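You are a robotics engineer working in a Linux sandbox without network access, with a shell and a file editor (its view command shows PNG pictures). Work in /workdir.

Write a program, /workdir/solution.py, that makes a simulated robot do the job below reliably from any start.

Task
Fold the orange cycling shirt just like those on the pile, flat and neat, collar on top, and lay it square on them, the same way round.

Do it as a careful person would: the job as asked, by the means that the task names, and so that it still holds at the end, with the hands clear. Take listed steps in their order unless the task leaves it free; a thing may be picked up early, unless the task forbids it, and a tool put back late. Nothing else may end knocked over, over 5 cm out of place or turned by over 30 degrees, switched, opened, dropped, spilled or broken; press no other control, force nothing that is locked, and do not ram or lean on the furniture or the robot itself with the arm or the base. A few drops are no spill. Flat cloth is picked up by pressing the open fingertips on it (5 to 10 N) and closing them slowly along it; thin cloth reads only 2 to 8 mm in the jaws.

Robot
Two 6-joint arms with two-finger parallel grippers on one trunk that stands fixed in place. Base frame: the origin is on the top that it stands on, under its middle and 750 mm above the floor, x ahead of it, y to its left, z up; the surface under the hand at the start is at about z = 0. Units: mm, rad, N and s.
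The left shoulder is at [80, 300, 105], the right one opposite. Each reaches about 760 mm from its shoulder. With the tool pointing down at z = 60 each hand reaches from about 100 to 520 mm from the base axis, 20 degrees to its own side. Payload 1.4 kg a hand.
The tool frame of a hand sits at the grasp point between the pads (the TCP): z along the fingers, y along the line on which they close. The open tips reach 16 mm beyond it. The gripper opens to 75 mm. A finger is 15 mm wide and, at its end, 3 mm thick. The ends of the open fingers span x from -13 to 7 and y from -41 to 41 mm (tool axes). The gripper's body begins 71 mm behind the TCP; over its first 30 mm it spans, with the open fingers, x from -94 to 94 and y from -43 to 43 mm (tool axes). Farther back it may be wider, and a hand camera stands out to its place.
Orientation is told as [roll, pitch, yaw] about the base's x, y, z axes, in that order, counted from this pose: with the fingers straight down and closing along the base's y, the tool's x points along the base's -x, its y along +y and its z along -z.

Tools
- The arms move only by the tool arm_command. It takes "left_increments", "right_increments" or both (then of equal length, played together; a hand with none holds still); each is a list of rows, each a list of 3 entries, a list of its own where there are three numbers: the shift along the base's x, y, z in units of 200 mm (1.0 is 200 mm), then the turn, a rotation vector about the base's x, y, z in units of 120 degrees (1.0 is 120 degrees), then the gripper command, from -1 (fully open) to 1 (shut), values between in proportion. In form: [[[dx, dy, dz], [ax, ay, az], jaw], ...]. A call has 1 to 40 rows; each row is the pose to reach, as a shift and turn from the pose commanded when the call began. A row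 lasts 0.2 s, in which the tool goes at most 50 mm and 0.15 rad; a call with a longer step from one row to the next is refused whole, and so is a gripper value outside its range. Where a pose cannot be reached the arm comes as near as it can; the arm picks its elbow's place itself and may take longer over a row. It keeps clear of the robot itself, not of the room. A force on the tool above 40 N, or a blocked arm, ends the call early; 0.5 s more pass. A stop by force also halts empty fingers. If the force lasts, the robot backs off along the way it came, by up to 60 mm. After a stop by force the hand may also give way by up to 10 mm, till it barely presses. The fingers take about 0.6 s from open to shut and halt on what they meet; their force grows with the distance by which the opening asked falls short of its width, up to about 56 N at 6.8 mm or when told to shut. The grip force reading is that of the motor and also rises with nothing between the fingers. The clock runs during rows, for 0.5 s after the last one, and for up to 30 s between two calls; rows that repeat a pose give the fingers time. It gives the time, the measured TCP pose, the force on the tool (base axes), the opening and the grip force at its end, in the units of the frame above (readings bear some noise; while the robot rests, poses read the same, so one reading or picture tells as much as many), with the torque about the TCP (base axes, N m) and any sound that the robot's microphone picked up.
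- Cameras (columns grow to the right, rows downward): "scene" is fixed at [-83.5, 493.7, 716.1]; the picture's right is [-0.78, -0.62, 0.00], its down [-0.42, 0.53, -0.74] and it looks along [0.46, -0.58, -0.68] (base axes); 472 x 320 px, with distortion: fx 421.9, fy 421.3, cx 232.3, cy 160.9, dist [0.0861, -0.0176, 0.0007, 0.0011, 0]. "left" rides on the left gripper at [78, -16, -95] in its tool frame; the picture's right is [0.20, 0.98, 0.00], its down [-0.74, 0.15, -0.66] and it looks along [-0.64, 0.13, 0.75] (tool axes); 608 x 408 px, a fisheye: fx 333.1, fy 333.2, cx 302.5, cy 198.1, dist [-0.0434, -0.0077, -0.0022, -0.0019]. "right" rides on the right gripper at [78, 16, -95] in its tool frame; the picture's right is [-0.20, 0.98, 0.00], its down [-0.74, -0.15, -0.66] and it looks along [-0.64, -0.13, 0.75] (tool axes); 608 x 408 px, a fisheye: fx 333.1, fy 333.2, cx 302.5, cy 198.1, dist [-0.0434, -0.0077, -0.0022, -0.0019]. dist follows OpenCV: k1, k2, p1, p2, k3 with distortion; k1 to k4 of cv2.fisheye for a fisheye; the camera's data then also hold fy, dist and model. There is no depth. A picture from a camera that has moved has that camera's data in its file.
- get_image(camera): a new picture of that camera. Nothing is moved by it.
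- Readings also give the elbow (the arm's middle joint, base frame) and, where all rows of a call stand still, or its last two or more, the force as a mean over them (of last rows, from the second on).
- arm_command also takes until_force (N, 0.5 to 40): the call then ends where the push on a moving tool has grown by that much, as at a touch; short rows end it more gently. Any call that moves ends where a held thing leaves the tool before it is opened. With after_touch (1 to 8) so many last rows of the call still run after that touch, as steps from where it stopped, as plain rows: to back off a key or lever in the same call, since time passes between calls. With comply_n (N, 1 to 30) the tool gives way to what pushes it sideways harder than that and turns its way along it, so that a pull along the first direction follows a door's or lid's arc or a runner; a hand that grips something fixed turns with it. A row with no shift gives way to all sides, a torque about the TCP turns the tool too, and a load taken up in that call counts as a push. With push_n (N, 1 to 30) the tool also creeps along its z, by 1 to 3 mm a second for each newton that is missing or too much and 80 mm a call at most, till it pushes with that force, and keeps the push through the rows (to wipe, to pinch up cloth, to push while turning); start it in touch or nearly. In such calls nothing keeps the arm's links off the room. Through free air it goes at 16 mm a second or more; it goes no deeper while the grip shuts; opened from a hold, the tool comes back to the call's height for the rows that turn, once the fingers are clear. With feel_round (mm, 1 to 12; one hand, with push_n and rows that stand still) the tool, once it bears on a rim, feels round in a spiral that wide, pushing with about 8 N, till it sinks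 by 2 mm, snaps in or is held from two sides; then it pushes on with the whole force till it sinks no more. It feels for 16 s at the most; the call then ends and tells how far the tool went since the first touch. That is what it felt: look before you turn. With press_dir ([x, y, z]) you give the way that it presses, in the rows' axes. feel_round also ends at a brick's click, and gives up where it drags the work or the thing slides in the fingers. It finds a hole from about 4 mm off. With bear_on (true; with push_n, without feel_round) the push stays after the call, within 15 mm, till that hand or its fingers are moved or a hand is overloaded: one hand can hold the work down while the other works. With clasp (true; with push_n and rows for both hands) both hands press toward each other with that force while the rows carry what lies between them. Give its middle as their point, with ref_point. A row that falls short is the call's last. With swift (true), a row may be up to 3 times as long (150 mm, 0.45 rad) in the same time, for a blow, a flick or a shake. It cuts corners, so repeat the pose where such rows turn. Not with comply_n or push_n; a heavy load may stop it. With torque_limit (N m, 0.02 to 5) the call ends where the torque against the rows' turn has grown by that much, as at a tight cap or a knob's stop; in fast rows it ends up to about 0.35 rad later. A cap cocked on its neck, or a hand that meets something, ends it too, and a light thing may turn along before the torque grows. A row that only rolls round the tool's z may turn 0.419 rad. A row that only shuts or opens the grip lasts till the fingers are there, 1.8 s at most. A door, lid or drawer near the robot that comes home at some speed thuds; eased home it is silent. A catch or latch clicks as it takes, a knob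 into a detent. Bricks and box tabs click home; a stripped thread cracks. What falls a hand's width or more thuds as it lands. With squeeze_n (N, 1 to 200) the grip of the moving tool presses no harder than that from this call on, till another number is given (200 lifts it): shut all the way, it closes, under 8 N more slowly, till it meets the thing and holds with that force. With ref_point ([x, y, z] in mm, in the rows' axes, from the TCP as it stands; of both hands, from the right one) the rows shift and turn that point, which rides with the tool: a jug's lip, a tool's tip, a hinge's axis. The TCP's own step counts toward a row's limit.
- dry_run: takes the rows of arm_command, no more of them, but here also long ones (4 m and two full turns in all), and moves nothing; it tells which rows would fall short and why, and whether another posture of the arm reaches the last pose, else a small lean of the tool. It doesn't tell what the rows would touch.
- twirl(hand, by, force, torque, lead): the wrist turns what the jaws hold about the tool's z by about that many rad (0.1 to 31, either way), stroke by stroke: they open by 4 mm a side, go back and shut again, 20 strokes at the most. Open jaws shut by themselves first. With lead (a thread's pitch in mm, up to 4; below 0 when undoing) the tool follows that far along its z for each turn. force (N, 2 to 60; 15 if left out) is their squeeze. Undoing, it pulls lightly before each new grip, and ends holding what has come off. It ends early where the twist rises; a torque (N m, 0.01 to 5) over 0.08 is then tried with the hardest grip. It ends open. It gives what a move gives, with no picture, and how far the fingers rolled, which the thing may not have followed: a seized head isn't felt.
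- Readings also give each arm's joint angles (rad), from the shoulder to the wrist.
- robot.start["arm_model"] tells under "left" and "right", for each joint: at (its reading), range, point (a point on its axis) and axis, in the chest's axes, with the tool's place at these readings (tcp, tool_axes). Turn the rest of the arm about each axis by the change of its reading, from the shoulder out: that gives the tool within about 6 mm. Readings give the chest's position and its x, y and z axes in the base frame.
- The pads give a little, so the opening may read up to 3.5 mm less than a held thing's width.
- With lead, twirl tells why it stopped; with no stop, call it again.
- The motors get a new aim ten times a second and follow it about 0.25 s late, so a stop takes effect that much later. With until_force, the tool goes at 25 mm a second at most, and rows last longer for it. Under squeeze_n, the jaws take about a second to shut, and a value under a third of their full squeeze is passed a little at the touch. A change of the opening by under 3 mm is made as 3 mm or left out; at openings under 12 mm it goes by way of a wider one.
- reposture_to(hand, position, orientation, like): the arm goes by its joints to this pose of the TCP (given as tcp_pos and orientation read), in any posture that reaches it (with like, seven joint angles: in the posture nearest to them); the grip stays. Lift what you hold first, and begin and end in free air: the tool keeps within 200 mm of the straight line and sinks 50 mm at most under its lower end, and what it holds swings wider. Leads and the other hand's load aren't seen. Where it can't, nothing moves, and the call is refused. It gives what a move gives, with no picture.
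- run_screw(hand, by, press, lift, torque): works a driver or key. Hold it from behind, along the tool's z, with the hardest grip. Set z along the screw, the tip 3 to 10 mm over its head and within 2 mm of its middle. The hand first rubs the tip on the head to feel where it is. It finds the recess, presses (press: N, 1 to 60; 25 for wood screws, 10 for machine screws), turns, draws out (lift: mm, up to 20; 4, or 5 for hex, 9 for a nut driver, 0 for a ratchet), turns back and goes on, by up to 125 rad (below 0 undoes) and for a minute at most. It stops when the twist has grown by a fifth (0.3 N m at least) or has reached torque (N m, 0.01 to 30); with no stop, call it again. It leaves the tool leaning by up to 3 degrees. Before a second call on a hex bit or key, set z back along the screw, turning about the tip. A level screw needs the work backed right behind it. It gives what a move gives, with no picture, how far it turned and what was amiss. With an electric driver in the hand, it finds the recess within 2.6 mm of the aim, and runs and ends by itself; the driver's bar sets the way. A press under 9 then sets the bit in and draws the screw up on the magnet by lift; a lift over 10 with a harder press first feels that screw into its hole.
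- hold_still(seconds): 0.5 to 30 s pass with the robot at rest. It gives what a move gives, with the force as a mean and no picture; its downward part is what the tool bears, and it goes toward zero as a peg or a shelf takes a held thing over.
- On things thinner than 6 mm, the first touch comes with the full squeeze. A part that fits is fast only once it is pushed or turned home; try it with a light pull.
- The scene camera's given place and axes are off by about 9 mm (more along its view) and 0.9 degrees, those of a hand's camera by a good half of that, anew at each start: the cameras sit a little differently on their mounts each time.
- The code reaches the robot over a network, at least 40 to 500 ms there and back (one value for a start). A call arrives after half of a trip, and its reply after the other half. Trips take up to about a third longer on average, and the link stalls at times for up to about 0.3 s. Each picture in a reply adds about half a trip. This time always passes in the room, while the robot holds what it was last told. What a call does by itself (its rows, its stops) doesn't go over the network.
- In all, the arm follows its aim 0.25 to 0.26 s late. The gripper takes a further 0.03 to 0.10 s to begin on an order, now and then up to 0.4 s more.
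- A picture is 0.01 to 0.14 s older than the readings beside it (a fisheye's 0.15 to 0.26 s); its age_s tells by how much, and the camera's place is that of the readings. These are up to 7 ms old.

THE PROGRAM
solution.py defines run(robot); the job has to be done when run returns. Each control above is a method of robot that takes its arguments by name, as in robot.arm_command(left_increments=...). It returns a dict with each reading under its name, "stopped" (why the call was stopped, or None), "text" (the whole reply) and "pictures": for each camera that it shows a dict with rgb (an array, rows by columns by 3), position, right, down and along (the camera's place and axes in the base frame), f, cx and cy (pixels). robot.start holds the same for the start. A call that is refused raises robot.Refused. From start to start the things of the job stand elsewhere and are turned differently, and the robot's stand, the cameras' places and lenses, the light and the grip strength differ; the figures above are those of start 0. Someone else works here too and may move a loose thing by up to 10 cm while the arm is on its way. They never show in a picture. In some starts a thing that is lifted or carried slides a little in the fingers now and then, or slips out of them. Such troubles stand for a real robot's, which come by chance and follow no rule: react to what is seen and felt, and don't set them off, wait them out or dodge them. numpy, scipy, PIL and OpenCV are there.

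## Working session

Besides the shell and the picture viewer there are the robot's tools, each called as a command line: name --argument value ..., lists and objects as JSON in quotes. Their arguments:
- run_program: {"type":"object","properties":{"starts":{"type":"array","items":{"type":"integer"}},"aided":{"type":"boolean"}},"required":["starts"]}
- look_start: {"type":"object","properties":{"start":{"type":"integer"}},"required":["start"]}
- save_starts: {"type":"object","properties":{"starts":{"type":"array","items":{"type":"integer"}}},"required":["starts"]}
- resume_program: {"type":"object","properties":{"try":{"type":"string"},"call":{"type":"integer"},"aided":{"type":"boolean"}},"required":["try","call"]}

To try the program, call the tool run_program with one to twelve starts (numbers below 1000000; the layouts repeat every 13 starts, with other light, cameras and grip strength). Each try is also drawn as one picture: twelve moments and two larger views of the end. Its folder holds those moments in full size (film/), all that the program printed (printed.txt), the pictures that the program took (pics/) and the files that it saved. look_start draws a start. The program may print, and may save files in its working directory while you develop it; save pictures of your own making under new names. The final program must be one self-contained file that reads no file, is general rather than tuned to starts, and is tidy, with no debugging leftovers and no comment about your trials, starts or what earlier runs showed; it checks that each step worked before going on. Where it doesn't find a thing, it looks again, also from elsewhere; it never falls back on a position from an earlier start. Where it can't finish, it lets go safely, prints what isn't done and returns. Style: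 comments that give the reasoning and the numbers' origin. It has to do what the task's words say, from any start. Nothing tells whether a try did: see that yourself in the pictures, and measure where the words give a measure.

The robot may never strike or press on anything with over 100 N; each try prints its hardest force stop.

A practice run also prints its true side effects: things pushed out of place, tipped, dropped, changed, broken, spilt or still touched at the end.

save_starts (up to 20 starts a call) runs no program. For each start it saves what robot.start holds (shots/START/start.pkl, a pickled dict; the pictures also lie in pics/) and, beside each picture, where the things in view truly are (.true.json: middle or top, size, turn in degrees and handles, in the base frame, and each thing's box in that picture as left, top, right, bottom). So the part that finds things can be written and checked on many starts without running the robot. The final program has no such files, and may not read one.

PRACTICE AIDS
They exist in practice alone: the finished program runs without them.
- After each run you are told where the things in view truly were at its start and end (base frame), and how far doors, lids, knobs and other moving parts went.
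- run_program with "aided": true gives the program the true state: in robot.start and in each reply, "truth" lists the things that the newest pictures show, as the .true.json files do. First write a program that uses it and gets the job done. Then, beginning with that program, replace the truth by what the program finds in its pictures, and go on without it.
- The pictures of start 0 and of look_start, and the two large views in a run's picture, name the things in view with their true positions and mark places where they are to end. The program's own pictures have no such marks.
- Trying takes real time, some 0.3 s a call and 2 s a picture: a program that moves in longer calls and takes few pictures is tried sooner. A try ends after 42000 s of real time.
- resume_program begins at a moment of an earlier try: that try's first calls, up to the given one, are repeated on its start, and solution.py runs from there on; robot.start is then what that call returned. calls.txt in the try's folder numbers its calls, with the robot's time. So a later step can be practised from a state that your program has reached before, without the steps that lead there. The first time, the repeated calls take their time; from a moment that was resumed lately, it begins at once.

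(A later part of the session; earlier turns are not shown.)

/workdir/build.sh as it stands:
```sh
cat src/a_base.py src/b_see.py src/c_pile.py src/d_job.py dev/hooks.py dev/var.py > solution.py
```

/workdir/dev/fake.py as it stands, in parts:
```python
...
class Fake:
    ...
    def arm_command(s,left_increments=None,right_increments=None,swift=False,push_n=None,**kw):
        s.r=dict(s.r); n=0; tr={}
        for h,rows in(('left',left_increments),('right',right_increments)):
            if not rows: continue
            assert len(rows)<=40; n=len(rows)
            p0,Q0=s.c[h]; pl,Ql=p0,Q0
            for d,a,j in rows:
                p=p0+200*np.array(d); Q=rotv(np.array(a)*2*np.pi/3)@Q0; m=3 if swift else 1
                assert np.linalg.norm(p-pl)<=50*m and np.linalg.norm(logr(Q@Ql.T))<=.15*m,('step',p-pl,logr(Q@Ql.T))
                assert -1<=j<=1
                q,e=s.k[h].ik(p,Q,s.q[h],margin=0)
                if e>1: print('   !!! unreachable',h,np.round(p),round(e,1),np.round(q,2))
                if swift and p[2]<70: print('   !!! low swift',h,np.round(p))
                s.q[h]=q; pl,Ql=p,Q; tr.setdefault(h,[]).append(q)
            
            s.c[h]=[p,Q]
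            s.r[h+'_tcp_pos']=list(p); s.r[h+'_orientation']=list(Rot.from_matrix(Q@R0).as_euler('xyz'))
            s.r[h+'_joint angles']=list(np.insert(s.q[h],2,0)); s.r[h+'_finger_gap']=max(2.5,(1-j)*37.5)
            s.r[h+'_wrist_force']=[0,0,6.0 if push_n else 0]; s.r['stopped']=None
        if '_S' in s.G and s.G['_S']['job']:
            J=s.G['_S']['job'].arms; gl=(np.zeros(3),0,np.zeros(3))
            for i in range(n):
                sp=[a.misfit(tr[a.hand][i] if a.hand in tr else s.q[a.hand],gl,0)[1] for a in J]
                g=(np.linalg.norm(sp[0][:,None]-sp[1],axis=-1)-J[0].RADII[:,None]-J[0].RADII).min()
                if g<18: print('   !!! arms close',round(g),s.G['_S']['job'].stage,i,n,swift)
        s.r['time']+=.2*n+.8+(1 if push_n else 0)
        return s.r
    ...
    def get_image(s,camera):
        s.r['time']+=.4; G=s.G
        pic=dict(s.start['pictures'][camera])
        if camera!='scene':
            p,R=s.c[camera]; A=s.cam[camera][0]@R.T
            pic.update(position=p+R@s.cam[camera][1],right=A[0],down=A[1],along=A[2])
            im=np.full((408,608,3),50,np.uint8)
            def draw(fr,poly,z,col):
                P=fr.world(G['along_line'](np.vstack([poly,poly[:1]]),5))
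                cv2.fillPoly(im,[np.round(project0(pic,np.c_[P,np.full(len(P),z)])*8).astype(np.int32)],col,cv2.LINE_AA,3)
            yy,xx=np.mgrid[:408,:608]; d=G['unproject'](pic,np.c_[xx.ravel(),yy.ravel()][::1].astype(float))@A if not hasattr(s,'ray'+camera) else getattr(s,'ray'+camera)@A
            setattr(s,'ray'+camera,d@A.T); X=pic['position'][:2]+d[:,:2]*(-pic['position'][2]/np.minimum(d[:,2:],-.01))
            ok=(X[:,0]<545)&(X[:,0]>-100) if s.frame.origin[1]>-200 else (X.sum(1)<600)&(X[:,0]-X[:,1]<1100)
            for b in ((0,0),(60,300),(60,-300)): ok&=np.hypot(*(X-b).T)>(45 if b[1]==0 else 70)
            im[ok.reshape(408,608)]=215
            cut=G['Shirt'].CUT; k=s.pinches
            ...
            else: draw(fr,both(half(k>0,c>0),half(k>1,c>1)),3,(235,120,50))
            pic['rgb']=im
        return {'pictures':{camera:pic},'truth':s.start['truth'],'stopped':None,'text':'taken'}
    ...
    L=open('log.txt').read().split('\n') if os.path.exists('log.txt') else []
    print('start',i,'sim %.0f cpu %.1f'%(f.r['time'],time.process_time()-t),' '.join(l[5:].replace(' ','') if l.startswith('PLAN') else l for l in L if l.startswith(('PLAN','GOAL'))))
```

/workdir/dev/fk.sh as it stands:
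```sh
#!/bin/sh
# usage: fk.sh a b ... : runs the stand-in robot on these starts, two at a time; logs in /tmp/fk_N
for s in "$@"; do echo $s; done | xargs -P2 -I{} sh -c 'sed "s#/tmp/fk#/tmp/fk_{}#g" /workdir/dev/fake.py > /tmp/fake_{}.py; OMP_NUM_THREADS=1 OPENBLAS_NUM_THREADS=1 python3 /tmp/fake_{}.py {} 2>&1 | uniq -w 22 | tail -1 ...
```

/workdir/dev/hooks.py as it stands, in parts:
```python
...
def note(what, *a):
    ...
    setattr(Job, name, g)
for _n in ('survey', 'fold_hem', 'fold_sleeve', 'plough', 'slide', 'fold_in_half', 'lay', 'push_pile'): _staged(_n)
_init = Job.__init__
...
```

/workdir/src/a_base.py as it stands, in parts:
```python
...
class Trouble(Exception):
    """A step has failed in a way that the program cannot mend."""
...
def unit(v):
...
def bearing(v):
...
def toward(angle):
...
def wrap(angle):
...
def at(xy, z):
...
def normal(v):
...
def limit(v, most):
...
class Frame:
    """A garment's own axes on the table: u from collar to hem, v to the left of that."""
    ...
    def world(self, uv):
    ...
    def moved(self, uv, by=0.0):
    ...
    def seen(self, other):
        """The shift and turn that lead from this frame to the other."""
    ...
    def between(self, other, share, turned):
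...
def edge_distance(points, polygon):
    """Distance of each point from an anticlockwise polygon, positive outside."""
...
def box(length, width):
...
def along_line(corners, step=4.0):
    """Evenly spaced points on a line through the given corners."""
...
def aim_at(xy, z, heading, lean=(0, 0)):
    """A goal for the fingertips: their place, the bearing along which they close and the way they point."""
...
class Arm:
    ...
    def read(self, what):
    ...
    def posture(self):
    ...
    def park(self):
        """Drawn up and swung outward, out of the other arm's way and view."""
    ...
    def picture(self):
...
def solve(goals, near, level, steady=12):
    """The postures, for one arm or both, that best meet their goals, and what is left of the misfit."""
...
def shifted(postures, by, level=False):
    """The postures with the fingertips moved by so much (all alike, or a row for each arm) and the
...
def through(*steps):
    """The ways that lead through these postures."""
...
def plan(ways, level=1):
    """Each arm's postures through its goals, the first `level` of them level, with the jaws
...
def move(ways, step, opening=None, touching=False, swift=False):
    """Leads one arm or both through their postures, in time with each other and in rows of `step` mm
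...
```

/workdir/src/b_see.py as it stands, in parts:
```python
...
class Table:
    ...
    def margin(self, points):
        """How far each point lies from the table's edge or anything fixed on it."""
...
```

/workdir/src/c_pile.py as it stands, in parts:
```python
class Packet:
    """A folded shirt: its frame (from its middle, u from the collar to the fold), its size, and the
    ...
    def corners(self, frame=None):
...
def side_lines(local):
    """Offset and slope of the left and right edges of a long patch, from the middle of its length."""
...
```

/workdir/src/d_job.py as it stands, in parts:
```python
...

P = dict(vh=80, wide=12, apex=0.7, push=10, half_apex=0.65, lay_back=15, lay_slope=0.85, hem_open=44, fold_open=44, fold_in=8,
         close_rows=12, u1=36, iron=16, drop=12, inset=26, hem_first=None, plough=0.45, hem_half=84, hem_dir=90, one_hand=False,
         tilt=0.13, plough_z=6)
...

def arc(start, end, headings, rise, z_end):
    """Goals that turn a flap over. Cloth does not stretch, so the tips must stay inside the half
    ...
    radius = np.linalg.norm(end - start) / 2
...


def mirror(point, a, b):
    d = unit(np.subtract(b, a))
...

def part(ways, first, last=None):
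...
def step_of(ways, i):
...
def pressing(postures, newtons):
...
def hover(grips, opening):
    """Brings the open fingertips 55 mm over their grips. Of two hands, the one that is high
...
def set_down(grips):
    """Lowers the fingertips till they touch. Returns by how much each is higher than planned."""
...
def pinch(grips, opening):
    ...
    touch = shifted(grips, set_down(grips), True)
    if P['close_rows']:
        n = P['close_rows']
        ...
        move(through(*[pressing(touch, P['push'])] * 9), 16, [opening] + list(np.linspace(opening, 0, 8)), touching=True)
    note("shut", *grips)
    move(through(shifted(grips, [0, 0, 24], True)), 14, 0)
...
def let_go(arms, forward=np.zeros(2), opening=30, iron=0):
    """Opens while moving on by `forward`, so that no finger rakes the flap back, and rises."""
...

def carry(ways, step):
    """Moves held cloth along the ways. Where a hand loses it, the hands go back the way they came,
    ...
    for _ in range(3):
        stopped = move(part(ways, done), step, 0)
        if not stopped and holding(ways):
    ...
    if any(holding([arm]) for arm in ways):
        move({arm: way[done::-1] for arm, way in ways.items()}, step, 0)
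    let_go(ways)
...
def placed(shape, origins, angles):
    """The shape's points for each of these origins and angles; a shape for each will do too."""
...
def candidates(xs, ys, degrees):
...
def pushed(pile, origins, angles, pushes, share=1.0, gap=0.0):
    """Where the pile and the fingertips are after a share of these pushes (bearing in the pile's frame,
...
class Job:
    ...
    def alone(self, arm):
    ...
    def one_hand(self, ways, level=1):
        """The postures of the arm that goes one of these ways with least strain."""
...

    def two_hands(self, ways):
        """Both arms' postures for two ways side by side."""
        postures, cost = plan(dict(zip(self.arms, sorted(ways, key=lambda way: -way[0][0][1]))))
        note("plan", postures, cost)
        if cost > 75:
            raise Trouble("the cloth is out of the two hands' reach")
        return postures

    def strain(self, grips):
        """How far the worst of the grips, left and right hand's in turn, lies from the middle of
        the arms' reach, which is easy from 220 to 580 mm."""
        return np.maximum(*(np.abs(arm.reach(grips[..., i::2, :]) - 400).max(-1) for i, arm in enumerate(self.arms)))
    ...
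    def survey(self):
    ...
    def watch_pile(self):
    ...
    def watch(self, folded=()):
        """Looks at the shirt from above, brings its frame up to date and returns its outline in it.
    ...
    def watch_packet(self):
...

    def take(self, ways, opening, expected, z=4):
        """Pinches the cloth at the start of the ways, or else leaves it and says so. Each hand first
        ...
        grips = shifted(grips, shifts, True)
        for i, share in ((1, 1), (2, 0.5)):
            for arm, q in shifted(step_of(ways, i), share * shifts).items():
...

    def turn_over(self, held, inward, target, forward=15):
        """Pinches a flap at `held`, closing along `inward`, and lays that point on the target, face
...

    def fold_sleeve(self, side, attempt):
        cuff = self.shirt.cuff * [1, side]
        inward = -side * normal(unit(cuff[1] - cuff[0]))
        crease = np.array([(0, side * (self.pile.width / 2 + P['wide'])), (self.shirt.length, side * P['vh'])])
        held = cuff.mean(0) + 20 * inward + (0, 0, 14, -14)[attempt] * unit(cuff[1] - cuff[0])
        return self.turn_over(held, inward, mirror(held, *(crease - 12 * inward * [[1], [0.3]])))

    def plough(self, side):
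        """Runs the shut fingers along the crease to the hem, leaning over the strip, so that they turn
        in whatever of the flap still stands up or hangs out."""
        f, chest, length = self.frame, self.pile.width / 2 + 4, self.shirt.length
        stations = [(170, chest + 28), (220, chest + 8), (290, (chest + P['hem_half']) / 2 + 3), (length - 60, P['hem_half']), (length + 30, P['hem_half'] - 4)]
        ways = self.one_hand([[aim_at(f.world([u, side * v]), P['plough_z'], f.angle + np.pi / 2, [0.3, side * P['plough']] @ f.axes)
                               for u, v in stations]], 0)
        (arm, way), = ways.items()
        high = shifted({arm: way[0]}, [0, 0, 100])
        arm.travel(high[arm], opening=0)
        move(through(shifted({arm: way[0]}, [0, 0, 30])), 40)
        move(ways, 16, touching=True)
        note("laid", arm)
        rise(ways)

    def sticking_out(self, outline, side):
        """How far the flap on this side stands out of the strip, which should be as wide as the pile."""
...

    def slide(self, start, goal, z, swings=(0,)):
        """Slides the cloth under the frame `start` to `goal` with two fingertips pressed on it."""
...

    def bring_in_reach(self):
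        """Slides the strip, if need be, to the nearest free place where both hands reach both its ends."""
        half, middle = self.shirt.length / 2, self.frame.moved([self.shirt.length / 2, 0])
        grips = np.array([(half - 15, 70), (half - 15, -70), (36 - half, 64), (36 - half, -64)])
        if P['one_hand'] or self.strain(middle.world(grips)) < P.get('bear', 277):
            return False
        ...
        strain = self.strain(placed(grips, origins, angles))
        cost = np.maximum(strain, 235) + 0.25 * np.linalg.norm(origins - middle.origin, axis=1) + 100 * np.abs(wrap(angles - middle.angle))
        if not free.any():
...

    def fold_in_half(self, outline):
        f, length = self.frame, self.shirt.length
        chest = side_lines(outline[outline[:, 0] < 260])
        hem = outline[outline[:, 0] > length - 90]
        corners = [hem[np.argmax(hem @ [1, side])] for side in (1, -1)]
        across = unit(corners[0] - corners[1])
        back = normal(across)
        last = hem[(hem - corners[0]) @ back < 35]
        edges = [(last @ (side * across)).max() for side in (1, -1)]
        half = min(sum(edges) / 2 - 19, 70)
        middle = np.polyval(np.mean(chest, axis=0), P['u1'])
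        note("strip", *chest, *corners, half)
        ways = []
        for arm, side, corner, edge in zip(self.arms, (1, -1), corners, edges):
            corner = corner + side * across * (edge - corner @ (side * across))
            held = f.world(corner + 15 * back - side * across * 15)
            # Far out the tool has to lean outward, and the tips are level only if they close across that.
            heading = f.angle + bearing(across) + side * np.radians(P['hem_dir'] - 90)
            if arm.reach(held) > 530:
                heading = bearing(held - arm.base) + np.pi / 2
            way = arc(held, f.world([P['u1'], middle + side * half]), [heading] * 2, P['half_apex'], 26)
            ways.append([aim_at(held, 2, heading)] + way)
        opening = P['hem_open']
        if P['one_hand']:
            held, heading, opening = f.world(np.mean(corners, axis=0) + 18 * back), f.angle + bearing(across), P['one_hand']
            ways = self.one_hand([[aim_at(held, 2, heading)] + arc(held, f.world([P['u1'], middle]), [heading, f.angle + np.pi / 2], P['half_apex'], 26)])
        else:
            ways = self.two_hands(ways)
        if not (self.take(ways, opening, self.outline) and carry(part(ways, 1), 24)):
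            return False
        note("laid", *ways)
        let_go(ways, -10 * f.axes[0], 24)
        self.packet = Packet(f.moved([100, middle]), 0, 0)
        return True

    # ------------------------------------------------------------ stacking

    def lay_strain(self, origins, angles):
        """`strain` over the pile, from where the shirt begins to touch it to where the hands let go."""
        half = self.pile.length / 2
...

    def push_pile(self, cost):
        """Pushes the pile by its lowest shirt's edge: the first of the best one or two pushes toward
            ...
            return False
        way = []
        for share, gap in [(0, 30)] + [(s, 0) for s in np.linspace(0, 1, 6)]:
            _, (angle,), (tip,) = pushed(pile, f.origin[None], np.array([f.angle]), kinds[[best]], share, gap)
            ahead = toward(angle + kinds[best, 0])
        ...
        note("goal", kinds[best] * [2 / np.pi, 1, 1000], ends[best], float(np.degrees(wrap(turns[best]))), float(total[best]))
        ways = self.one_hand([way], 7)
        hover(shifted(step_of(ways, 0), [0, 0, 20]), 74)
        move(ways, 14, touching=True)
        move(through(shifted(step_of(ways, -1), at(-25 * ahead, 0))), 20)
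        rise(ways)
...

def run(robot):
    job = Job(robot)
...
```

View /workdir/dev/m.png

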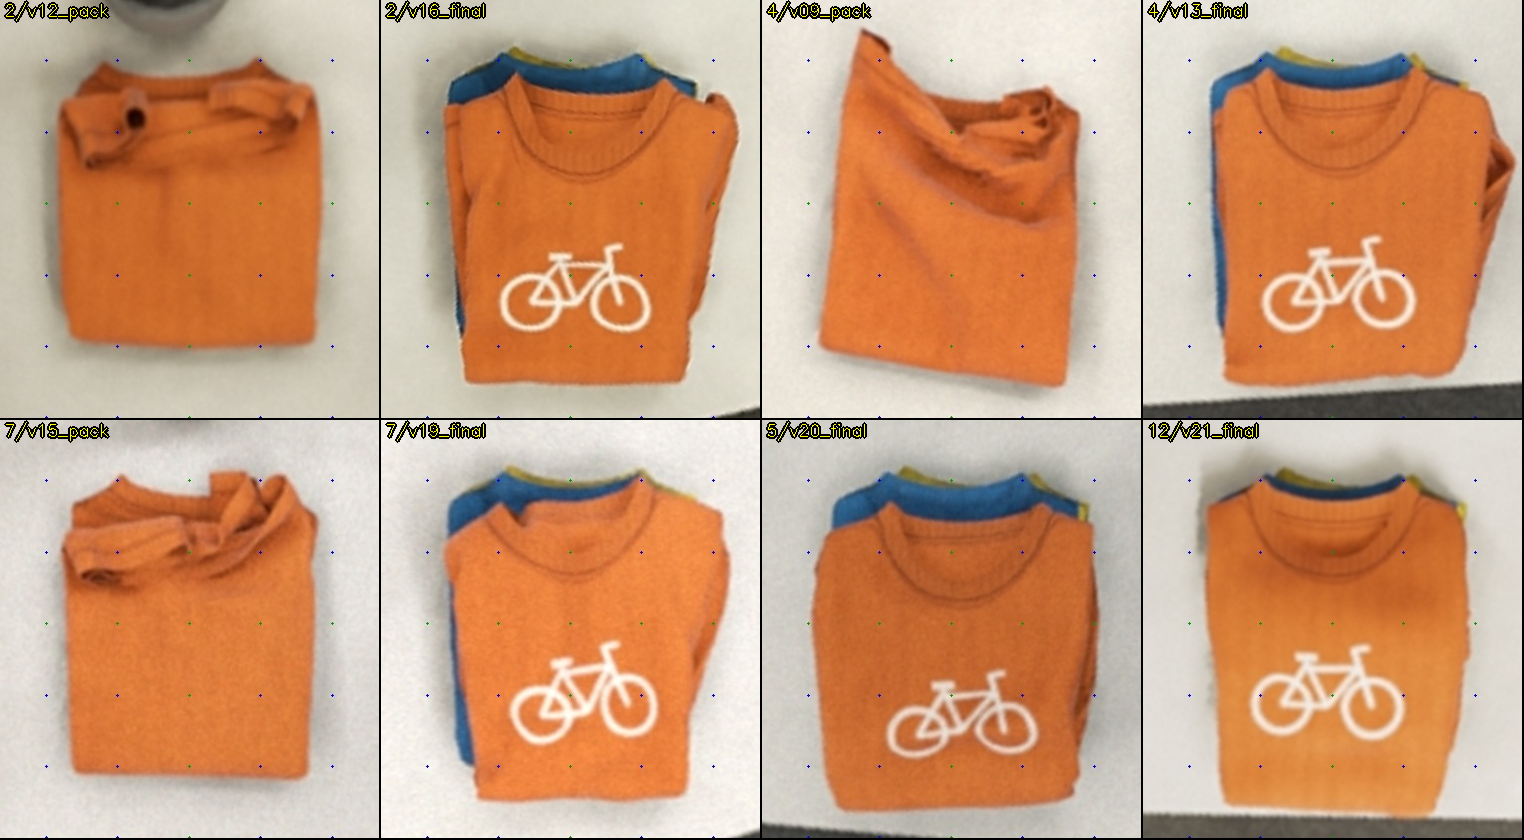

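```bash
cd /workdir && for s in 0 1 2 3 7 8 9 4 5 6 10 12; do echo -n "$s: "; awk '/^== /{st=$2} /^INPLACE/{sub("fold_","",st); $1=""; gsub(/left/,"l"); gsub(/right/,"r"); printf "%s%s;", substr(st,1,3), $0}' runs/012_start$s/log.txt | sed -E 's/([0-9]+)\.[0-9]*( |\])/\1\2/g; s/ +/ /g; s/\[ /[/g; s/ \]/]/g'; echo; done; grep -h "^PILE" runs/012_start{0,2,4,5}/log.txt | head -12; awk '/^== /{st=$2} / t=/{t=substr($1,3); d[st]+=t-p; p=t} END{for(k in d) printf "%s %.0f; ",k,d[k]}' runs/012_start4/log.txt
```

```text
0: sle l 101 [-1 2] 0.52;sle r 176 [1 -2] 0.7;in_ l 5;in_ r 30 [-10 10] 1.85;in_ l 14 [0 -0] 0.49;in_ r 31 [4 1] 0.62;lay l 118 [-3 -1] 0.81;lay r 41 [1 3] 0.64;
1: sle l 165 [-1 3] 0.47;sle l 137 [2 1] 0.77;in_ l 102 [4 0] 1.03;in_ r 65 [0 8] 1.23;lay l 64 [0 -1] 1.01;lay r 70 [1 -4] 1.01;
2: hem l 108 [-1 1] 0.84;hem l 102 [0 -4] 4.41;sle l 118 [15 -22] 6.25;sle l 123 [12 -17] 5.7;sle l 87 [2 -12] 1.96;hem r 74 [2 19] 4.5;sle r 83 [1 5] 2.29;in_ l 104 [4 -1] 1.61;in_ r 115 [2 -3] 1.36;lay l 113 [-3 3] 0.71;lay r 46 [-0 0] 0.83;
3: sle l 123 [-5 5] 0.54;sle r 96 [-0 -2] 0.5;in_ r 62 [-3 -0] 0.95;lay l 78 [-5 0] 0.77;lay r 7;lay l 79 [-4 -0] 0.67;lay r 7;lay l 86 [-5 0] 0.78;lay r 7;lay l 86 [-4 0] 0.74;lay r 6;
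7: hem l 89 [1 2] 26.42;hem l 90 [2 2] 21.13;hem l 82 [-0 -2] 28.14;hem l 82 [-0 -1] 27.73;sle l 117 [17 -26] 6.29;sle l 129 [6 -16] 4.95;hem r 79 [27 69] 8.63;hem r 90 [43 0] 23.18;sle r 112 [3 -3] 1.32;in_ l 28 [0 -5] 1.01;in_ r 29 [0 -0] 0.77;lay l 117 [-4 4] 0.67;lay r 39 [0 -0] 0.59;
8: hem l 119 [2 3] 3.3;sle l 142 [7 -5] 2.7;hem r 90 [-3 -0] 3.05;hem r 89 [-2 7] 8.6;hem r 92 [-0 7] 9.46;sle r 116 [0 7] 3.61;in_ r 112 [7 -7] 2.25;lay l 115 [0 6] 0.82;lay r 49 [4 2] 0.67;
9: sle l 158 [-6 6] 0.7;sle l 121 [-10 0] 0.57;in_ l 80 [-3 -1] 0.93;in_ r 32 [-11 -2] 1.9;in_ l 73 [-20 54] 16.27;in_ r 51 [-3 -1] 1.14;in_ l 84 [-10 23] 9.8;in_ r 52 [-1 -1] 1.38;lay l 107 [-9 11] 1.31;lay r 26 [-0 16] 1.4;lay l 90 [-9 8] 1.3;lay r 31 [-6 4] 1.58;lay l 97 [-9 6] 1.4;lay r 28 [-2 2] 1.72;lay l 108 [-8 7] 1.38;lay r 36 [0 3] 2.0;
4: sle r 129 [-8 4] 0.76;sle r 138 [-0 -4] 0.56;in_ l 95 [1 -2] 0.97;in_ r 104 [10 7] 1.56;lay l 19 [1 0] 0.88;lay r 115 [-5 4] 0.78;
5: hem r 97 [-1 4] 0.62;hem r 96 [-1 -1] 3.21;sle r 129 [28 -4] 6.33;sle r 129 [28 -2] 6.4;sle r 127 [28 -5] 4.55;sle r 127 [23 -6] 4.9;hem r 77 [8 10] 2.27;sle r 92 [-5 -0] 2.67;in_ l 42 [-1 0] 0.69;in_ r 142 [16 1] 1.14;in_ l 41 [-1 2] 0.95;in_ r 147 [17 -0] 1.06;lay l 64 [0 3] 0.79;lay r 68 [-6 3] 0.85;
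6: sle r 157 [-3 -1] 0.7;sle r 88 [3 -5] 0.75;
10: sle r 149 [-6 3] 0.82;sle r 94 [-1 -6] 0.68;
12: sle r 154 [-5 7] 0.66;sle r 170 [-0 -1] 0.52;in_ l 99 [-2 0] 0.92;in_ r 114 [22 6] 1.15;in_ l 98 [-2 -2] 1.05;in_ r 97 [23 4] 1.33;in_ l 117 [-2 0] 0.84;in_ r 111 [21 3] 1.49;lay l 85 [0 -2] 1.31;lay r 39 [-4 10] 0.99;
PILE [348. 449.] 334.0 220.0 177.0 42.0
PILE [347. 449.] 334.1 220.0 177.0 42.0
PILE [389. 433.] 336.8 220.0 177.0 42.0
PILE [325. 288.] 341.7 220.0 177.0 42.0
PILE [320. 482.] 30.4 220.0 177.0 42.0
PILE [320. 485.] 32.0 220.0 177.0 42.0
PILE [348. 277.] 346.6 220.0 177.0 42.0
PILE [291. 126.] 40.5 220.0 176.0 42.0
PILE [287. 123.] 40.5 220.0 176.0 42.0
PILE [287. 103.] 48.3 220.0 177.0 42.0
PILE [282. 107.] 48.7 220.0 177.0 42.0
survey 36; fold_in_half 42; lay 55; plough 31; fold_sleeve 50; slide 27; 
```

```bash
cd /workdir && mkdir -p old/src12 && cp src/* dev/hooks.py old/src12/ && python3 - <<'E'
p='src/d_job.py'; s=open(p).read()
def cut(s,a,b,new):
    i=s.index(a); j=s.index(b,i); return s[:i]+new+s[j:]
s=cut(s,"P = dict(","RING =",'''P = dict(vh=76, wide=8, apex=0.58, bulge=25, swing=(0.15, 0.4, 0.65, 0.88), sleeve_iron=25, push=10, slide_push=8,
         half='collar', half_apex=0.5, half_open=30, half_in=9, half_short=30, half_z=20, half_iron=55, half_step=30,
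         side_open=44, side_in=8, drag_z=45, drag_short=22, roll_z=115, stop=False, bear=250)

GAP = 28.0          # mm between the pile and the folded shirt beside it
''')
s=cut(s,"def arc(","def mirror(",'''def arc(start, end, headings, height, z_end, shares=(0.1, 0.28, 0.5, 0.7, 0.88), bulge=(0, 0)):
    """Goals that turn a flap over. Cloth does not stretch, so the tips must stay inside the half
    circle about the crease."""
    return [aim_at(start + (end - start) * f + np.sin(np.pi * f) * np.asarray(bulge),
                   10 + (z_end - 10) * f + (height - (10 + z_end) / 2) * np.sin(np.pi * f)**0.8,
                   headings[0] + (headings[1] - headings[0]) * f) for f in (*shares, 1.0)]


''')
s=cut(s,"    if P['close_rows']:","    note(\"shut\"",'''    rows = through(*(pressing(touch, P['push'] + 0.6 * (-1)**i) for i in range(15)))
    move(rows, 16, [opening] * 2 + list(np.linspace(opening, 0, 13)[1:]) + [0], touching=True)
''')
s=s.replace("def carry(ways, step):","def carry(ways, step, swift=False):").replace("stopped = move(part(ways, done), step, 0)","stopped = move(part(ways, done), step, 0, swift=swift)")
s=s.replace("move({arm: way[done::-1] for arm, way in ways.items()}, step, 0)","move({arm: way[done::-1] for arm, way in ways.items()}, 25, 0)")
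s=cut(s,"    def two_hands(","    def strain(",'''    def two_hands(self, ways):
        """Both arms' postures for two ways side by side, shared out in the easier manner."""
        plans = [plan(dict(zip(self.arms, pair))) for pair in (ways, ways[::-1])
                 if pair[0][0][0][1] > pair[1][0][0][1] - 100]
        postures, cost = min(plans, key=lambda p: p[1])
        note("plan", postures, cost)
        if cost > 75:
            raise Trouble("the cloth is out of the two hands' reach")
        return postures

''')
s=s.replace("def take(self, ways, opening, expected, z=4):","def take(self, ways, opening, expected, z=4, shares=(1, 0.5)):")
s=s.replace("for i, share in ((1, 1), (2, 0.5)):","for i, share in enumerate(shares, 1):")
s=cut(s,"    def turn_over(","    def sticking_out(",'''    def fold_sleeve(self, side, attempt):
        """Pinches a sleeve by its cuff and swings it, and the shirt's side with it, over the back."""
        f, cuff = self.frame, self.shirt.cuff * [1, side]
        inward = -side * normal(unit(cuff[1] - cuff[0]))
        crease = np.array([(0, side * (self.pile.width / 2 + P['wide'])), (self.shirt.length, side * P['vh'])])
        held = cuff.mean(0) + 20 * inward + (0, 0, 14, -14)[attempt] * unit(cuff[1] - cuff[0])
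        outward = mirror(held + inward, *crease) - mirror(held, *crease)
        target = mirror(held, *crease) + 22 * outward
        heading = f.angle + bearing(inward)
        way = arc(f.world(held), f.world(target), (heading, heading + wrap(bearing(-outward) - bearing(inward))),
                  P['apex'] * np.linalg.norm(target - held) / 2, 14, P['swing'], P['bulge'] * f.axes[0])
        ways = self.one_hand([[aim_at(f.world(held), 2, heading)] + way])
        if not (self.take(ways, 30, f.world(along_line(self.shirt.outline, 1)))
                and carry(part(ways, 1, -1), P.get('swing_step', 125), 'swing_step' not in P) and carry(part(ways, -1), 20)):
            return False
        note("laid", *ways)
        let_go(ways, -15 * outward @ f.axes, 24, P['sleeve_iron'])
        return True

''')
s=cut(s,"    def slide(","    def bring_in_reach(",'''    def slide(self, start, goal, z):
        """Slides the cloth under the frame `start` to `goal` with two fingertips pressed on it."""
        ways, least = [], wrap(goal.angle - start.angle)
        for swing in (least, least - 2 * np.pi * np.sign(least)):
            shares = np.linspace(0, 1, 7 if abs(swing) > 0.8 else 4)
            frames = [start.between(goal, min(1, (1.5 if abs(swing) > 2 else 1) * s), swing * s) for s in shares]
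            if abs(swing) < 3.9:
                ways += [[aim_at(f.origin, z, f.angle + first) for f in frames] for first in (np.pi / 2, np.pi / 4, -np.pi / 4, 0)]
        ways = self.one_hand(ways, 9)
        (arm, way), = ways.items()
        hover({arm: way[0]}, 74)
        higher = set_down({arm: way[0]})
        steps = [shifted({arm: q}, higher, True) for q in way]
        move(through(*(pressing(step, P['slide_push']) for step in steps[:1] + steps)), 16, touching=True)
        note("laid", arm)
        # The soft wrist trails its aim; making up for that at the end brings the load to its goal.
        tip, tool = arm.tip()
        wanted, wanted_tool = arm.tip(steps[-1][arm])
        heading = 2 * bearing(wanted_tool[:, 1]) - bearing(tool[:, 1])
        beyond = solve({arm: (wanted + at(limit((wanted - tip)[:2], 25), 0), heading, wanted_tool[:, 2])}, steps[-1], True)[0]
        move(through(pressing(beyond, P['slide_push'])), 10, touching=True)
        here = {arm: arm.posture()}
        move(through(pressing(here, P['slide_push'] / 2), shifted(here, [0, 0, 25]), shifted(here, [0, 0, 110])), 30)

''')
s=s.replace("        grips = np.array([(half - 15, 70), (half - 15, -70), (36 - half, 64), (36 - half, -64)])\n        if P['one_hand'] or self.strain(middle.world(grips)) < P.get('bear', 277):",
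"        grips = np.array([(half - 10, 72), (half - 10, -72), (6 - half, 72), (6 - half, -72)])\n        if self.strain(middle.world(grips)) < P['bear']:")
s=s.replace("cost = np.maximum(strain, 235) + 0.25","cost = np.maximum(strain, P['bear'] - 25) + 0.25")
s=cut(s,"    def fold_in_half(","    def push_pile(",'''    def fold_in_half(self, outline):
        """Pinches one end of the strip by its corners, lays it on the other and strokes it flat."""
        f, length = self.frame, self.shirt.length
        way_u = 1 if P['half'] == 'collar' else -1
        lines = side_lines(outline)
        ends = {1: outline[outline[:, 0] < 60], -1: outline[outline[:, 0] > length - 60]}
        start, finish = ends[way_u], ends[-way_u]
        middles = [(end[:, 1].max() + end[:, 1].min()) / 2 for end in (start, finish)]
        half = np.ptp(start[:, 1]) / 2 - 17
        note("strip", *lines, *middles, float(half))
        ways = []
        for side in (1, -1):
            edges = [way * (way * end[np.abs(end[:, 1] - middle - side * half) < 8, 0]).min()
                     for way, end, middle in zip((way_u, -way_u), (start, finish), middles)]
            held = f.world([edges[0] + way_u * P['half_in'], middles[0] + side * half])
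            target = f.world([(length if way_u > 0 else 0) - way_u * P['half_short'], middles[1] + side * (half - 2)])
            ways.append([aim_at(held, 2, f.angle)] + arc(held, target, [f.angle] * 2, P['half_apex'] * length / 2, P['half_z']))
        ways = self.two_hands(ways)
        if not (self.take(ways, P['half_open'], self.outline) and carry(part(ways, 1), P['half_step'])):
            return False
        note("laid", *ways)
        let_go(ways, 20 * way_u * f.axes[0], 16, P['half_iron'] - 20)
        self.packet = Packet(f.moved([length - 100, middles[1]], np.pi) if way_u > 0 else f.moved([100, middles[1]]), 0, 0)
        return True

    # ------------------------------------------------------------ stacking

    def beside(self, pile_frame):
        return pile_frame.moved([0, -(self.pile.width + self.packet.width) / 2 - GAP])

    def lay_strain(self, origins, angles):
        """`strain` for drawing the shirt onto a pile that stands so; more if it has no room beside that."""
        half, width = self.pile.width / 2, self.packet.width
        first = -half - GAP - (8 if P['half'] == 'collar' else width - 8)
        grips = placed(np.array([(u, v) for v in (first, half - 20) for u in (-68, 88)]), origins, angles)
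        room = self.table.margin(placed(box(self.packet.length, width) - [0, half + GAP + width / 2], origins, angles)).min(1)
        return np.minimum(self.strain(grips), self.strain(grips[:, ::-1])) + 3 * np.maximum(10 - room, 0)

''')
s=cut(s,"    def push_pile(","        way = []\n        for share, gap in",'''    def best_pushes(self, cost, shirt=None):
        """The first of the best one or two pushes toward a place that `cost` finds good, clear of the
        shirt, and where they lead. No push, if the pile is best left alone."""
        pile, f = self.pile, self.pile.frame
        kinds = np.array(list(itertools.product(np.arange(4) * np.pi / 2, np.r_[20:120:20, 120:400:30], np.arange(-4, 4.1, 1) / 1000)))

        def outcomes(origin, angle):
            fine = np.ones(len(kinds), bool)
            for share, gap in ((0, 30), (0.5, 0), (1, 0)):
                ends, turns, tips = pushed(pile, origin[None], np.full(len(kinds), angle), kinds, share, gap)
                fine &= np.abs(np.min([arm.reach(tips) for arm in self.arms], axis=0) - 375) < 165
                fine &= self.table.margin(placed(box(pile.length, pile.width), ends, turns)).min(1) > 10 * (share > 0) - 10
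                if shirt:
                    for points, room in ((ends, pile.width / 2 + 20), (tips, 70)):
                        fine &= np.linalg.norm(points - shirt.frame.origin, axis=1) > room + shirt.length / 2
            return ends, turns, np.where(fine, 0.05 * kinds[:, 1] + 1500 * np.abs(kinds[:, 2]), np.inf)

        plans = [(cost(f.origin[None], np.array([f.angle]))[0], None, f)]
        ends, turns, efforts = outcomes(f.origin, f.angle)
        for kind, end, angle, effort, left in zip(kinds, ends, turns, efforts, cost(ends, turns)):
            if np.isfinite(effort):
                then_ends, then_turns, then = outcomes(end, angle)
                then += cost(then_ends, then_turns)
                i = np.argmin(then)
                plans += [(effort + left, kind, Frame(end, angle)), (effort + 20 + then[i], kind, Frame(then_ends[i], then_turns[i]))]
        return min(plans, key=lambda p: p[0])[1:]

    def push_pile(self, kind):
        """Pushes the pile by its lowest shirt's edge."""
        pile, f = self.pile, self.pile.frame
''')
s=cut(s,"            _, (angle,), (tip,) = pushed(","        ways = self.one_hand([way], 7)",'''            (end,), (angle,), (tip,) = pushed(pile, f.origin[None], np.array([f.angle]), kind[None], share, gap)
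            ahead = toward(angle + kind[0])
            way.append(aim_at(tip, 8, bearing(ahead) + np.pi / 2, 0.4 * ahead))
        note("goal", kind * [2 / np.pi, 1, 1000], end, float(np.degrees(wrap(angle))))
''')
s=cut(s,"        move(ways, 14, touching=True)\n        move(through(shifted(step_of(ways, -1), at(-25","def run(robot):",'''        move(ways, 18, touching=True)
        back = shifted(step_of(ways, -1), at(-25 * ahead, 0))
        move(through(back, shifted(back, [0, 0, 110])), 30)
        pile.frame = Frame(end, angle)

    def too_far(self, origins, angles):
        return 2 * np.maximum(self.lay_strain(origins, angles) - 195, 0)

    def pile_in_reach(self):
        f = self.pile.frame
        return self.lay_strain(f.origin[None], np.array([f.angle]))[0] < 220

    def draw_pile_near(self):
        """Brings the pile within both hands' reach, if it is not."""
        for _ in range(4):
            kind = None if self.pile_in_reach() else self.best_pushes(self.too_far, self.packet)[0]
            if kind is None:
                return
            self.push_pile(kind)
            self.watch_pile()

    def put_pile_back(self, home):
        """Pushes the pile home, following it by the shirt on top."""
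        def away(origins, angles):
            return np.linalg.norm(origins - home.origin, axis=1) + 90 * np.abs(wrap(angles - home.angle))

        under = self.packet.frame.seen(self.pile.frame)
        for _ in range(4):
            f = self.pile.frame
            kind = None if away(f.origin[None], np.array([f.angle]))[0] < 28 else self.best_pushes(away)[0]
            if kind is None:
                return
            self.push_pile(kind)
            self.packet.frame = self.pile.frame
            self.watch_packet()
            self.pile.frame = self.packet.frame.moved(*under)
            note("final", self, self.last.picture())

    def turn_round(self):
        """Turns the folded shirt the pile's way, on a free place near where the pile is to stand."""
        packet = self.packet
        pile = self.pile.frame if self.pile_in_reach() else self.best_pushes(self.too_far)[1]
        radius = np.hypot(packet.length, packet.width) / 2
        origins, _ = candidates(np.arange(150, 480, 10), np.arange(-300, 301, 10), [0])
        room = np.minimum(self.table.margin(origins) + 10, edge_distance(origins, self.pile.corners(pile)) - 25)
        reach = np.min([np.abs(arm.reach(origins) - 340) for arm in self.arms], axis=0)
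        cost = np.linalg.norm(origins - self.beside(pile).origin, axis=1) + 5 * np.maximum(radius - room, 0) + 2 * np.maximum(reach - 90, 0)
        goal = Frame(origins[np.argmin(cost)], pile.angle)
        note("goal", goal.origin, float(np.degrees(goal.angle)), pile.origin)
        self.slide(packet.frame, goal, 6)
        packet.frame = goal

    def line_up(self):
        """Slides the folded shirt beside the pile; returns its outline there."""
        for _ in range(3):
            outline, goal = self.watch_packet(), self.beside(self.pile.frame)
            (u, v), angle = goal.seen(self.packet.frame)
            if abs(u) < 25 and -30 < v < 14 and abs(angle) < 0.14:
                break
            self.slide(self.packet.frame, goal, 6)
            self.packet.frame = goal
        else:
            outline = self.watch_packet()
        return outline

    def lay_ways(self, outline):
        packet, f, goal, height = self.packet, self.packet.frame, self.pile.frame, self.pile.height
        side = 1 if P['half'] == 'collar' else -1
        swing, ways = wrap(goal.angle - f.angle), []
        for u in (46 - packet.length / 2, packet.length / 2 - 26):
            edge = side * (side * outline[np.abs(outline[:, 0] - u) < 10, 1]).max()
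            held, heading = f.world([u, edge - side * P['side_in']]), f.angle + np.pi / 2
            if side > 0:
                end = goal.world([u, edge - P['drag_short']])
                way = [aim_at(held + (end - held) * s, z, heading + swing * s) for s, z in
                       ((0, 45), (0.03, height + P['drag_z']), (0.3, height + P['drag_z']), (0.6, height + P['drag_z']), (0.85, height + 28), (1, height + 12))]
            else:
                way = arc(held, goal.world([u, -edge - 35]), [heading, heading + swing], P['roll_z'], height + 24)
            ways.append([aim_at(held, 2, heading)] + way)
        return ways

    def lay(self, outline):
        """Pinches the folded shirt's side and draws it up onto the pile."""
        packet, goal = self.packet, self.pile.frame
        ways = self.two_hands(self.lay_ways(outline))
        if not (self.take(ways, P['side_open'], self.outline, 9, [1] * 6) and carry(part(ways, 1, 4), 18)):
            return False
        note("apex", *ways)
        if not carry(part(ways, 4), 18):
            return False
        if P['half'] == 'collar':
            let_go(ways, 8 * goal.axes[1], 40)
        else:
            let_go(ways, 20 * goal.axes[1], 24, 35)
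        self.packet = Packet(goal, packet.length, packet.width, self.pile.height)
        return True

    def run(self):
        self.survey()
        folded = []
        for side in (1, -1):
            for attempt in range(4):
                if folded or attempt:
                    self.watch(folded)
                if self.fold_sleeve(side, attempt):
                    break
            else:
                raise Trouble("a sleeve could not be pinched")
            folded.append(side)
        outline = self.watch(folded)
        for side in (1, -1):
            self.sticking_out(outline, side)
        if self.bring_in_reach():
            outline = self.watch(folded)
        for attempt in range(4):
            if self.fold_in_half(outline):
                break
            outline = self.watch(folded)
        else:
            raise Trouble("the end of the shirt could not be pinched")
        self.watch_packet()
        self.watch_pile()
        home = self.pile.frame
        if P['half'] == 'collar' or not self.pile_in_reach():
            self.turn_round()
        self.draw_pile_near()
        for attempt in range(4):
            if self.lay(self.line_up()):
                break
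        else:
            raise Trouble("the folded shirt could not be lifted")
        self.watch_packet()
        note("final", self, self.last.picture())
        if not P['stop']:
            self.put_pile_back(home)
            for arm in self.arms:
                arm.park()


''')
open(p,'w').write(s)
p='dev/hooks.py'; s=open(p).read()
s=s.replace("('survey', 'fold_hem', 'fold_sleeve', 'plough', 'slide',","('survey', 'fold_sleeve', 'slide',")
open(p,'w').write(s)
p='dev/fake.py'; s=open(p).read()
s=s.replace("if swift and p[2]<70:","if swift and p[2]<30:").replace("pic['rgb']=im","pic['rgb']=im")
s=s.replace("l[5:].replace(' ','') if l.startswith('PLAN') else l for l in L if l.startswith(('PLAN','GOAL'))","l[5:].replace(' ','') if l.startswith('PLAN') else l for l in L if l.startswith(('PLAN ','GOAL'))")
open(p,'w').write(s)
E
cat > dev/var.py <<'E'
SNAP=dict(fold_in_half=('laid',),lay=('apex',)); SCENE=('lay','fold_in_half')
SLOW=dict(swing=(0.1,0.28,0.5,0.7,0.88),swing_step=48); MID=dict(swing=(0.1,0.28,0.5,0.7,0.88)); FAST=dict(swing=(0.2,0.55,0.88))
VARIANTS={0:dict(stop=1),1:dict(stop=1,half_z=16,half_apex=.35,**SLOW),2:dict(stop=1,half='hem',**FAST),3:dict(stop=1,half_z=24,half_apex=.7,sleeve_iron=0,**MID),
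7:dict(stop=1,half='hem',half_z=16,roll_z=150,vh=84),8:dict(stop=1,half_open=22,half_in=6,half_step=45,drag_z=30,bulge=10),9:dict(stop=1,half_apex=.35,half_iron=70,half_short=40,sleeve_iron=40,**FAST),
4:{},5:dict(half='hem',bear=235,roll_z=90,**MID),6:dict(half_apex=.7,half_z=16,vh=84,**SLOW),10:dict(bear=280,half_open=22,half_in=6,drag_z=60,**FAST),12:dict(half='hem',half_z=24,bulge=35,sleeve_iron=40)}
E
sh build.sh && time sh dev/fk.sh 0 4 2 5 1 10 6 7
```

```text
start 0 sim 173 cpu 17.0 l1.8 l14.3 lr18.0 GOAL [390. -30.] 374.26 [315.7  215.05] l2.4 GOAL [  3. 240.   3.] [315.7  215.05] 14.26 l7.6 l0.0 lr11.0
   !!! arms close 15 fold_in_half 5 20 False
start 4 sim 182 cpu 18.0 r0.0 r2.2 GOAL [ 410. -190.] 50.0 226.06 r0.0 lr40.3 GOAL [430. -90.] 40.17 [282.06 124.58] r0.0 r0.0 lr8.2
start 5 sim 173 cpu 12.2 r0.0 r0.0 GOAL [ 420. -190.] 45.0 209.73 r0.0 lr35.1 r0.0 lr37.4
   !!! arms close 11 fold_in_half 12 18 False
   !!! arms close 13 fold_in_half 13 18 False
start 2 sim 177 cpu 16.2 l6.6 l10.4 lr13.5 GOAL [ 350. -120.] -10.16 [386.37 134.35] r0.0 GOAL [  3. 360.  -2.] [386.37 134.35] -10.16 l0.0 r0.0 lr19.8
start 1 sim 178 cpu 17.8 l6.6 l2.8 lr39.7 GOAL [380. -50.] 11.14 [344.87 204.81] l1.9 GOAL [  3. 300.   0.] [344.87 204.81] 11.14 l2.2 l0.0 lr11.1
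start 10 sim 169 cpu 15.3 r0.0 r5.0 lr52.2 GOAL [420. -70.] 49.11 [264.08 142.98] r0.0 r0.0 lr8.0
start 6 sim 186 cpu 15.0 r0.0 r14.1 GOAL [ 410. -190.] 20.0 227.82 r0.0 lr13.9 GOAL [ 430. -100.] 47.06 [269.37 106.3 ] r0.0 r0.0 lr8.4
   !!! arms close 17 fold_in_half 14 17 False
   !!! arms close 13 lay 3 11 True
   !!! arms close 3 lay 4 11 True
start 7 sim 188 cpu 18.0 l5.4 r8.6 lr14.1 GOAL [250. -70.] 351.45 [278.5  187.34] l0.0 GOAL [ 0. 80.  0.] [354.   445.72] -24.02 l0.0 GOAL [  3. 270.   1.] [278.22 186.93] -8.54 l8.1 l0.0 lr12.8
real	1m8.917s
user	2m11.742s
sys	0m1.297s
```

```bash
cd /workdir && for s in 1 4 5 0; do echo "-- $s"; grep -E "PLANDETAIL" /tmp/fk_$s/log.txt | cut -c14-175 | awk '{gsub(/ +/," "); print}' | sed -n '1p;2p;4p;7p;8p;9p;14p'; done
```

```text
-- 1
[ 99. 112. 2.] [ 98. -43. 2.] sep 154 gap 31 9 14 2/ 0 cam 1.0 42/-22 cam 0.6 [ 1.4 -0. 2.3 0.9 1.6 -0.2] [ 0.8 -0.1 2.9 0. 0.7 2. ]
[139. 111. 35.] [137. -43. 35.] sep 154 gap 32 9 14 -3/ 4 cam 1.0 38/-17 cam 0.7 [ 1.3 -0.1 2.2 1. 1.6 -0.3] [ 0.7 -0.2 2.7 0.5 0.9 2. ]
[299. 109. 76.] [297. -44. 76.] sep 152 gap 32 9 14 -7/ 9 cam 1.0 26/ 3 cam 0.9 [ 0.8 0.1 1.9 1. 1.6 -0.8] [ 0.5 -0. 2.2 0.7 1.2 2. ]
[498. 106. 16.] [496. -45. 16.] sep 150 gap 32 11 14 -9/ 12 cam 1.0 14/ 8 cam 1.0 [ 0.5 0.7 1.3 0.9 1.5 -1.1] [0.4 0.7 1.4 0.9 1.4 2. ]
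[455. 97. 2.] [303. 76. 2.] sep 153 gap 30 14 11 -2/ -0 cam-1.0 14/ -1 cam-1.0 [0.4 0.9 0.9 1.3 1.6 0.7] [1. 0.7 1.3 1. 1.7 0.8]
[455. 97. 45.] [303. 76. 45.] sep 153 gap 31 6 9 5/ 1 cam-1.0 19/ 1 cam-0.9 [0.4 0.7 1. 1.3 1.6 0.7] [1. 0.6 1.3 1.1 1.8 0.8]
[417. 282. 54.] [266. 260. 54.] sep 153 gap 32 2 14 -6/ 4 cam-1.0 12/-27 cam-1.0 [-0. 0.6 1.3 1.3 1.5 0.2] [1.1 1. 0.8 0.9 1.5 1. ]
-- 4
[ 214. -302. 2.] [ 331. -401. 2.] sep 153 gap 19 12 1 -33/-14 cam 0.8 -12/ 0 cam 1.0 [1.3 1.1 0.8 0.7 1.7 0.3] [-0.4 0.1 2.1 0.7 1.6 0.3]
[ 239. -272. 48.] [ 357. -370. 48.] sep 153 gap 32 11 14 -30/-13 cam 0.9 -9/ 6 cam 1.0 [1.3 1. 0.8 0.9 1.6 0.6] [-0.3 0.1 1.9 0.9 1.5 0.4]
[ 342. -150. 109.] [ 458. -247. 109.] sep 152 gap 32 11 14 -24/ -9 cam 0.9 -6/ 16 cam 1.0 [1. 0.8 0.8 1.1 1.5 0.4] [-0. 0.4 1.4 1.1 1.4 0.7]
[471. 2. 20.] [585. -94. 20.] sep 150 gap 31 12 14 -14/ -6 cam 1.0 1/ 26 cam 1.0 [ 0.6 1. 0.8 1.2 1.4 -0.1] [0.2 1. 0.8 1. 1.3 1. ]
[429. 83. 2.] [307. -9. 2.] sep 153 gap 31 14 11 -11/ 1 cam-1.0 10/ -1 cam-1.0 [0.4 0.8 1.1 1.3 1.4 1.1] [0.9 0.5 1.7 0.8 1.6 0.1]
[429. 83. 45.] [307. -9. 45.] sep 153 gap 32 14 11 -5/ -0 cam-1.0 11/ 3 cam-1.0 [0.4 0.8 1.1 1.4 1.5 1.1] [0.9 0.4 1.6 1. 1.7 0.2]
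[309. 227. 54.] [186. 135. 54.] sep 153 gap 32 14 11 -6/ -9 cam-1.0 8/ -3 cam-1.0 [0.2 0.2 1.8 1.3 1.6 0.9] [1.3 0.8 1. 1.3 1.6 0.5]
-- 5
[505. 20. 2.] [623. -99. 2.] sep 168 gap 31 9 8 -31/ -1 cam 0.9 -35/ 14 cam 0.7 [ 0.5 0.7 1.4 0.5 1.4 -0.2] [0.4 1.1 0.8 0.8 2.1 0.8]
[477. -8. 48.] [ 596. -126. 48.] sep 167 gap 32 11 14 -26/ 1 cam 0.9 -17/ 16 cam 1.0 [ 0.6 0.7 1.1 0.8 1.5 -0.2] [0.3 0.9 0.8 1.1 1.7 1.1]
[ 366. -121. 109.] [ 484. -238. 109.] sep 166 gap 34 11 14 -25/ -5 cam 0.9 -4/ 3 cam 1.0 [0.9 0.8 0.8 1.1 1.5 0.1] [0.1 0.7 0.9 1.5 1.6 0.9]
[ 228. -262. 20.] [ 344. -378. 20.] sep 164 gap 37 9 3 -25/-13 cam 0.9 8/ -8 cam 1.0 [1.2 1. 0.8 0.9 1.6 0.5] [-0.3 0.5 1.7 1.2 1.6 0.5]
[533. -3. 2.] [ 441. -125. 2.] sep 153 gap 32 14 9 -29/ 16 cam-0.8 4/ 0 cam-1.0 [0.3 1.1 0.8 1.1 1. 1.8] [ 0.5 0.7 1.3 1.1 1.5 -0.4]
[509. 17. 36.] [ 415. -103. 36.] sep 153 gap 31 14 11 -15/ 14 cam-1.0 7/ -4 cam-1.0 [0.4 1. 0.8 1.2 1.2 1.3] [ 0.5 0.6 1.3 1.2 1.5 -0.4]
[287. 205. 66.] [181. 95. 66.] sep 153 gap 31 14 9 -6/ 11 cam-1.0 6/-23 cam-1.0 [ 0.1 -0.1 2.1 1. 1.4 0.9] [1.1 0.5 1.5 1. 1.2 0.3]
-- 0
[95. 84. 2.] [ 74. -69. 2.] sep 154 gap 31 9 9 -16/ -1 cam 1.0 29/ 1 cam-0.9 [ 1.4 -0.2 2.5 0.7 1.5 -0.3] [ 1.5 -0.4 2.6 0.4 1.6 0.1]
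[134. 78. 48.] [114. -74. 48.] sep 153 gap 32 9 9 -14/ -2 cam 1.0 20/ 10 cam-0.9 [ 1.2 -0.2 2.2 0.9 1.4 -0.5] [ 1.5 -0.3 2.4 0.8 1.8 -0. ]
[292. 57. 109.] [272. -93. 109.] sep 152 gap 32 9 9 -16/ 3 cam 1.0 12/ 20 cam-1.0 [ 0.8 0.1 1.7 1.1 1.4 -0.9] [ 1. -0.1 2. 0.9 1.8 -0.5]
[489. 30. 20.] [ 470. -118. 20.] sep 150 gap 32 9 9 -16/ 8 cam 1.0 14/ 10 cam-1.0 [ 0.6 0.8 1.1 1. 1.4 -1.1] [ 0.5 0.5 1.5 0.8 1.5 -1. ]
[432. 112. 2.] [282. 83. 2.] sep 153 gap 31 14 11 -7/ 1 cam-1.0 12/ -1 cam-1.0 [0.4 0.9 1. 1.3 1.5 0.7] [1. 0.7 1.3 1. 1.7 0.8]
[432. 112. 45.] [282. 83. 45.] sep 153 gap 31 14 11 1/ -2 cam-1.0 14/ -0 cam-1.0 [0.4 0.7 1.1 1.3 1.6 0.7] [1.1 0.6 1.2 1.1 1.8 0.8]
[385. 295. 54.] [235. 266. 54.] sep 153 gap 31 2 14 -7/ 4 cam-1.0 12/-26 cam-1.0 [-0.1 0.5 1.5 1.3 1.5 0.2] [1.2 1. 0.8 0.9 1.5 1. ]
```

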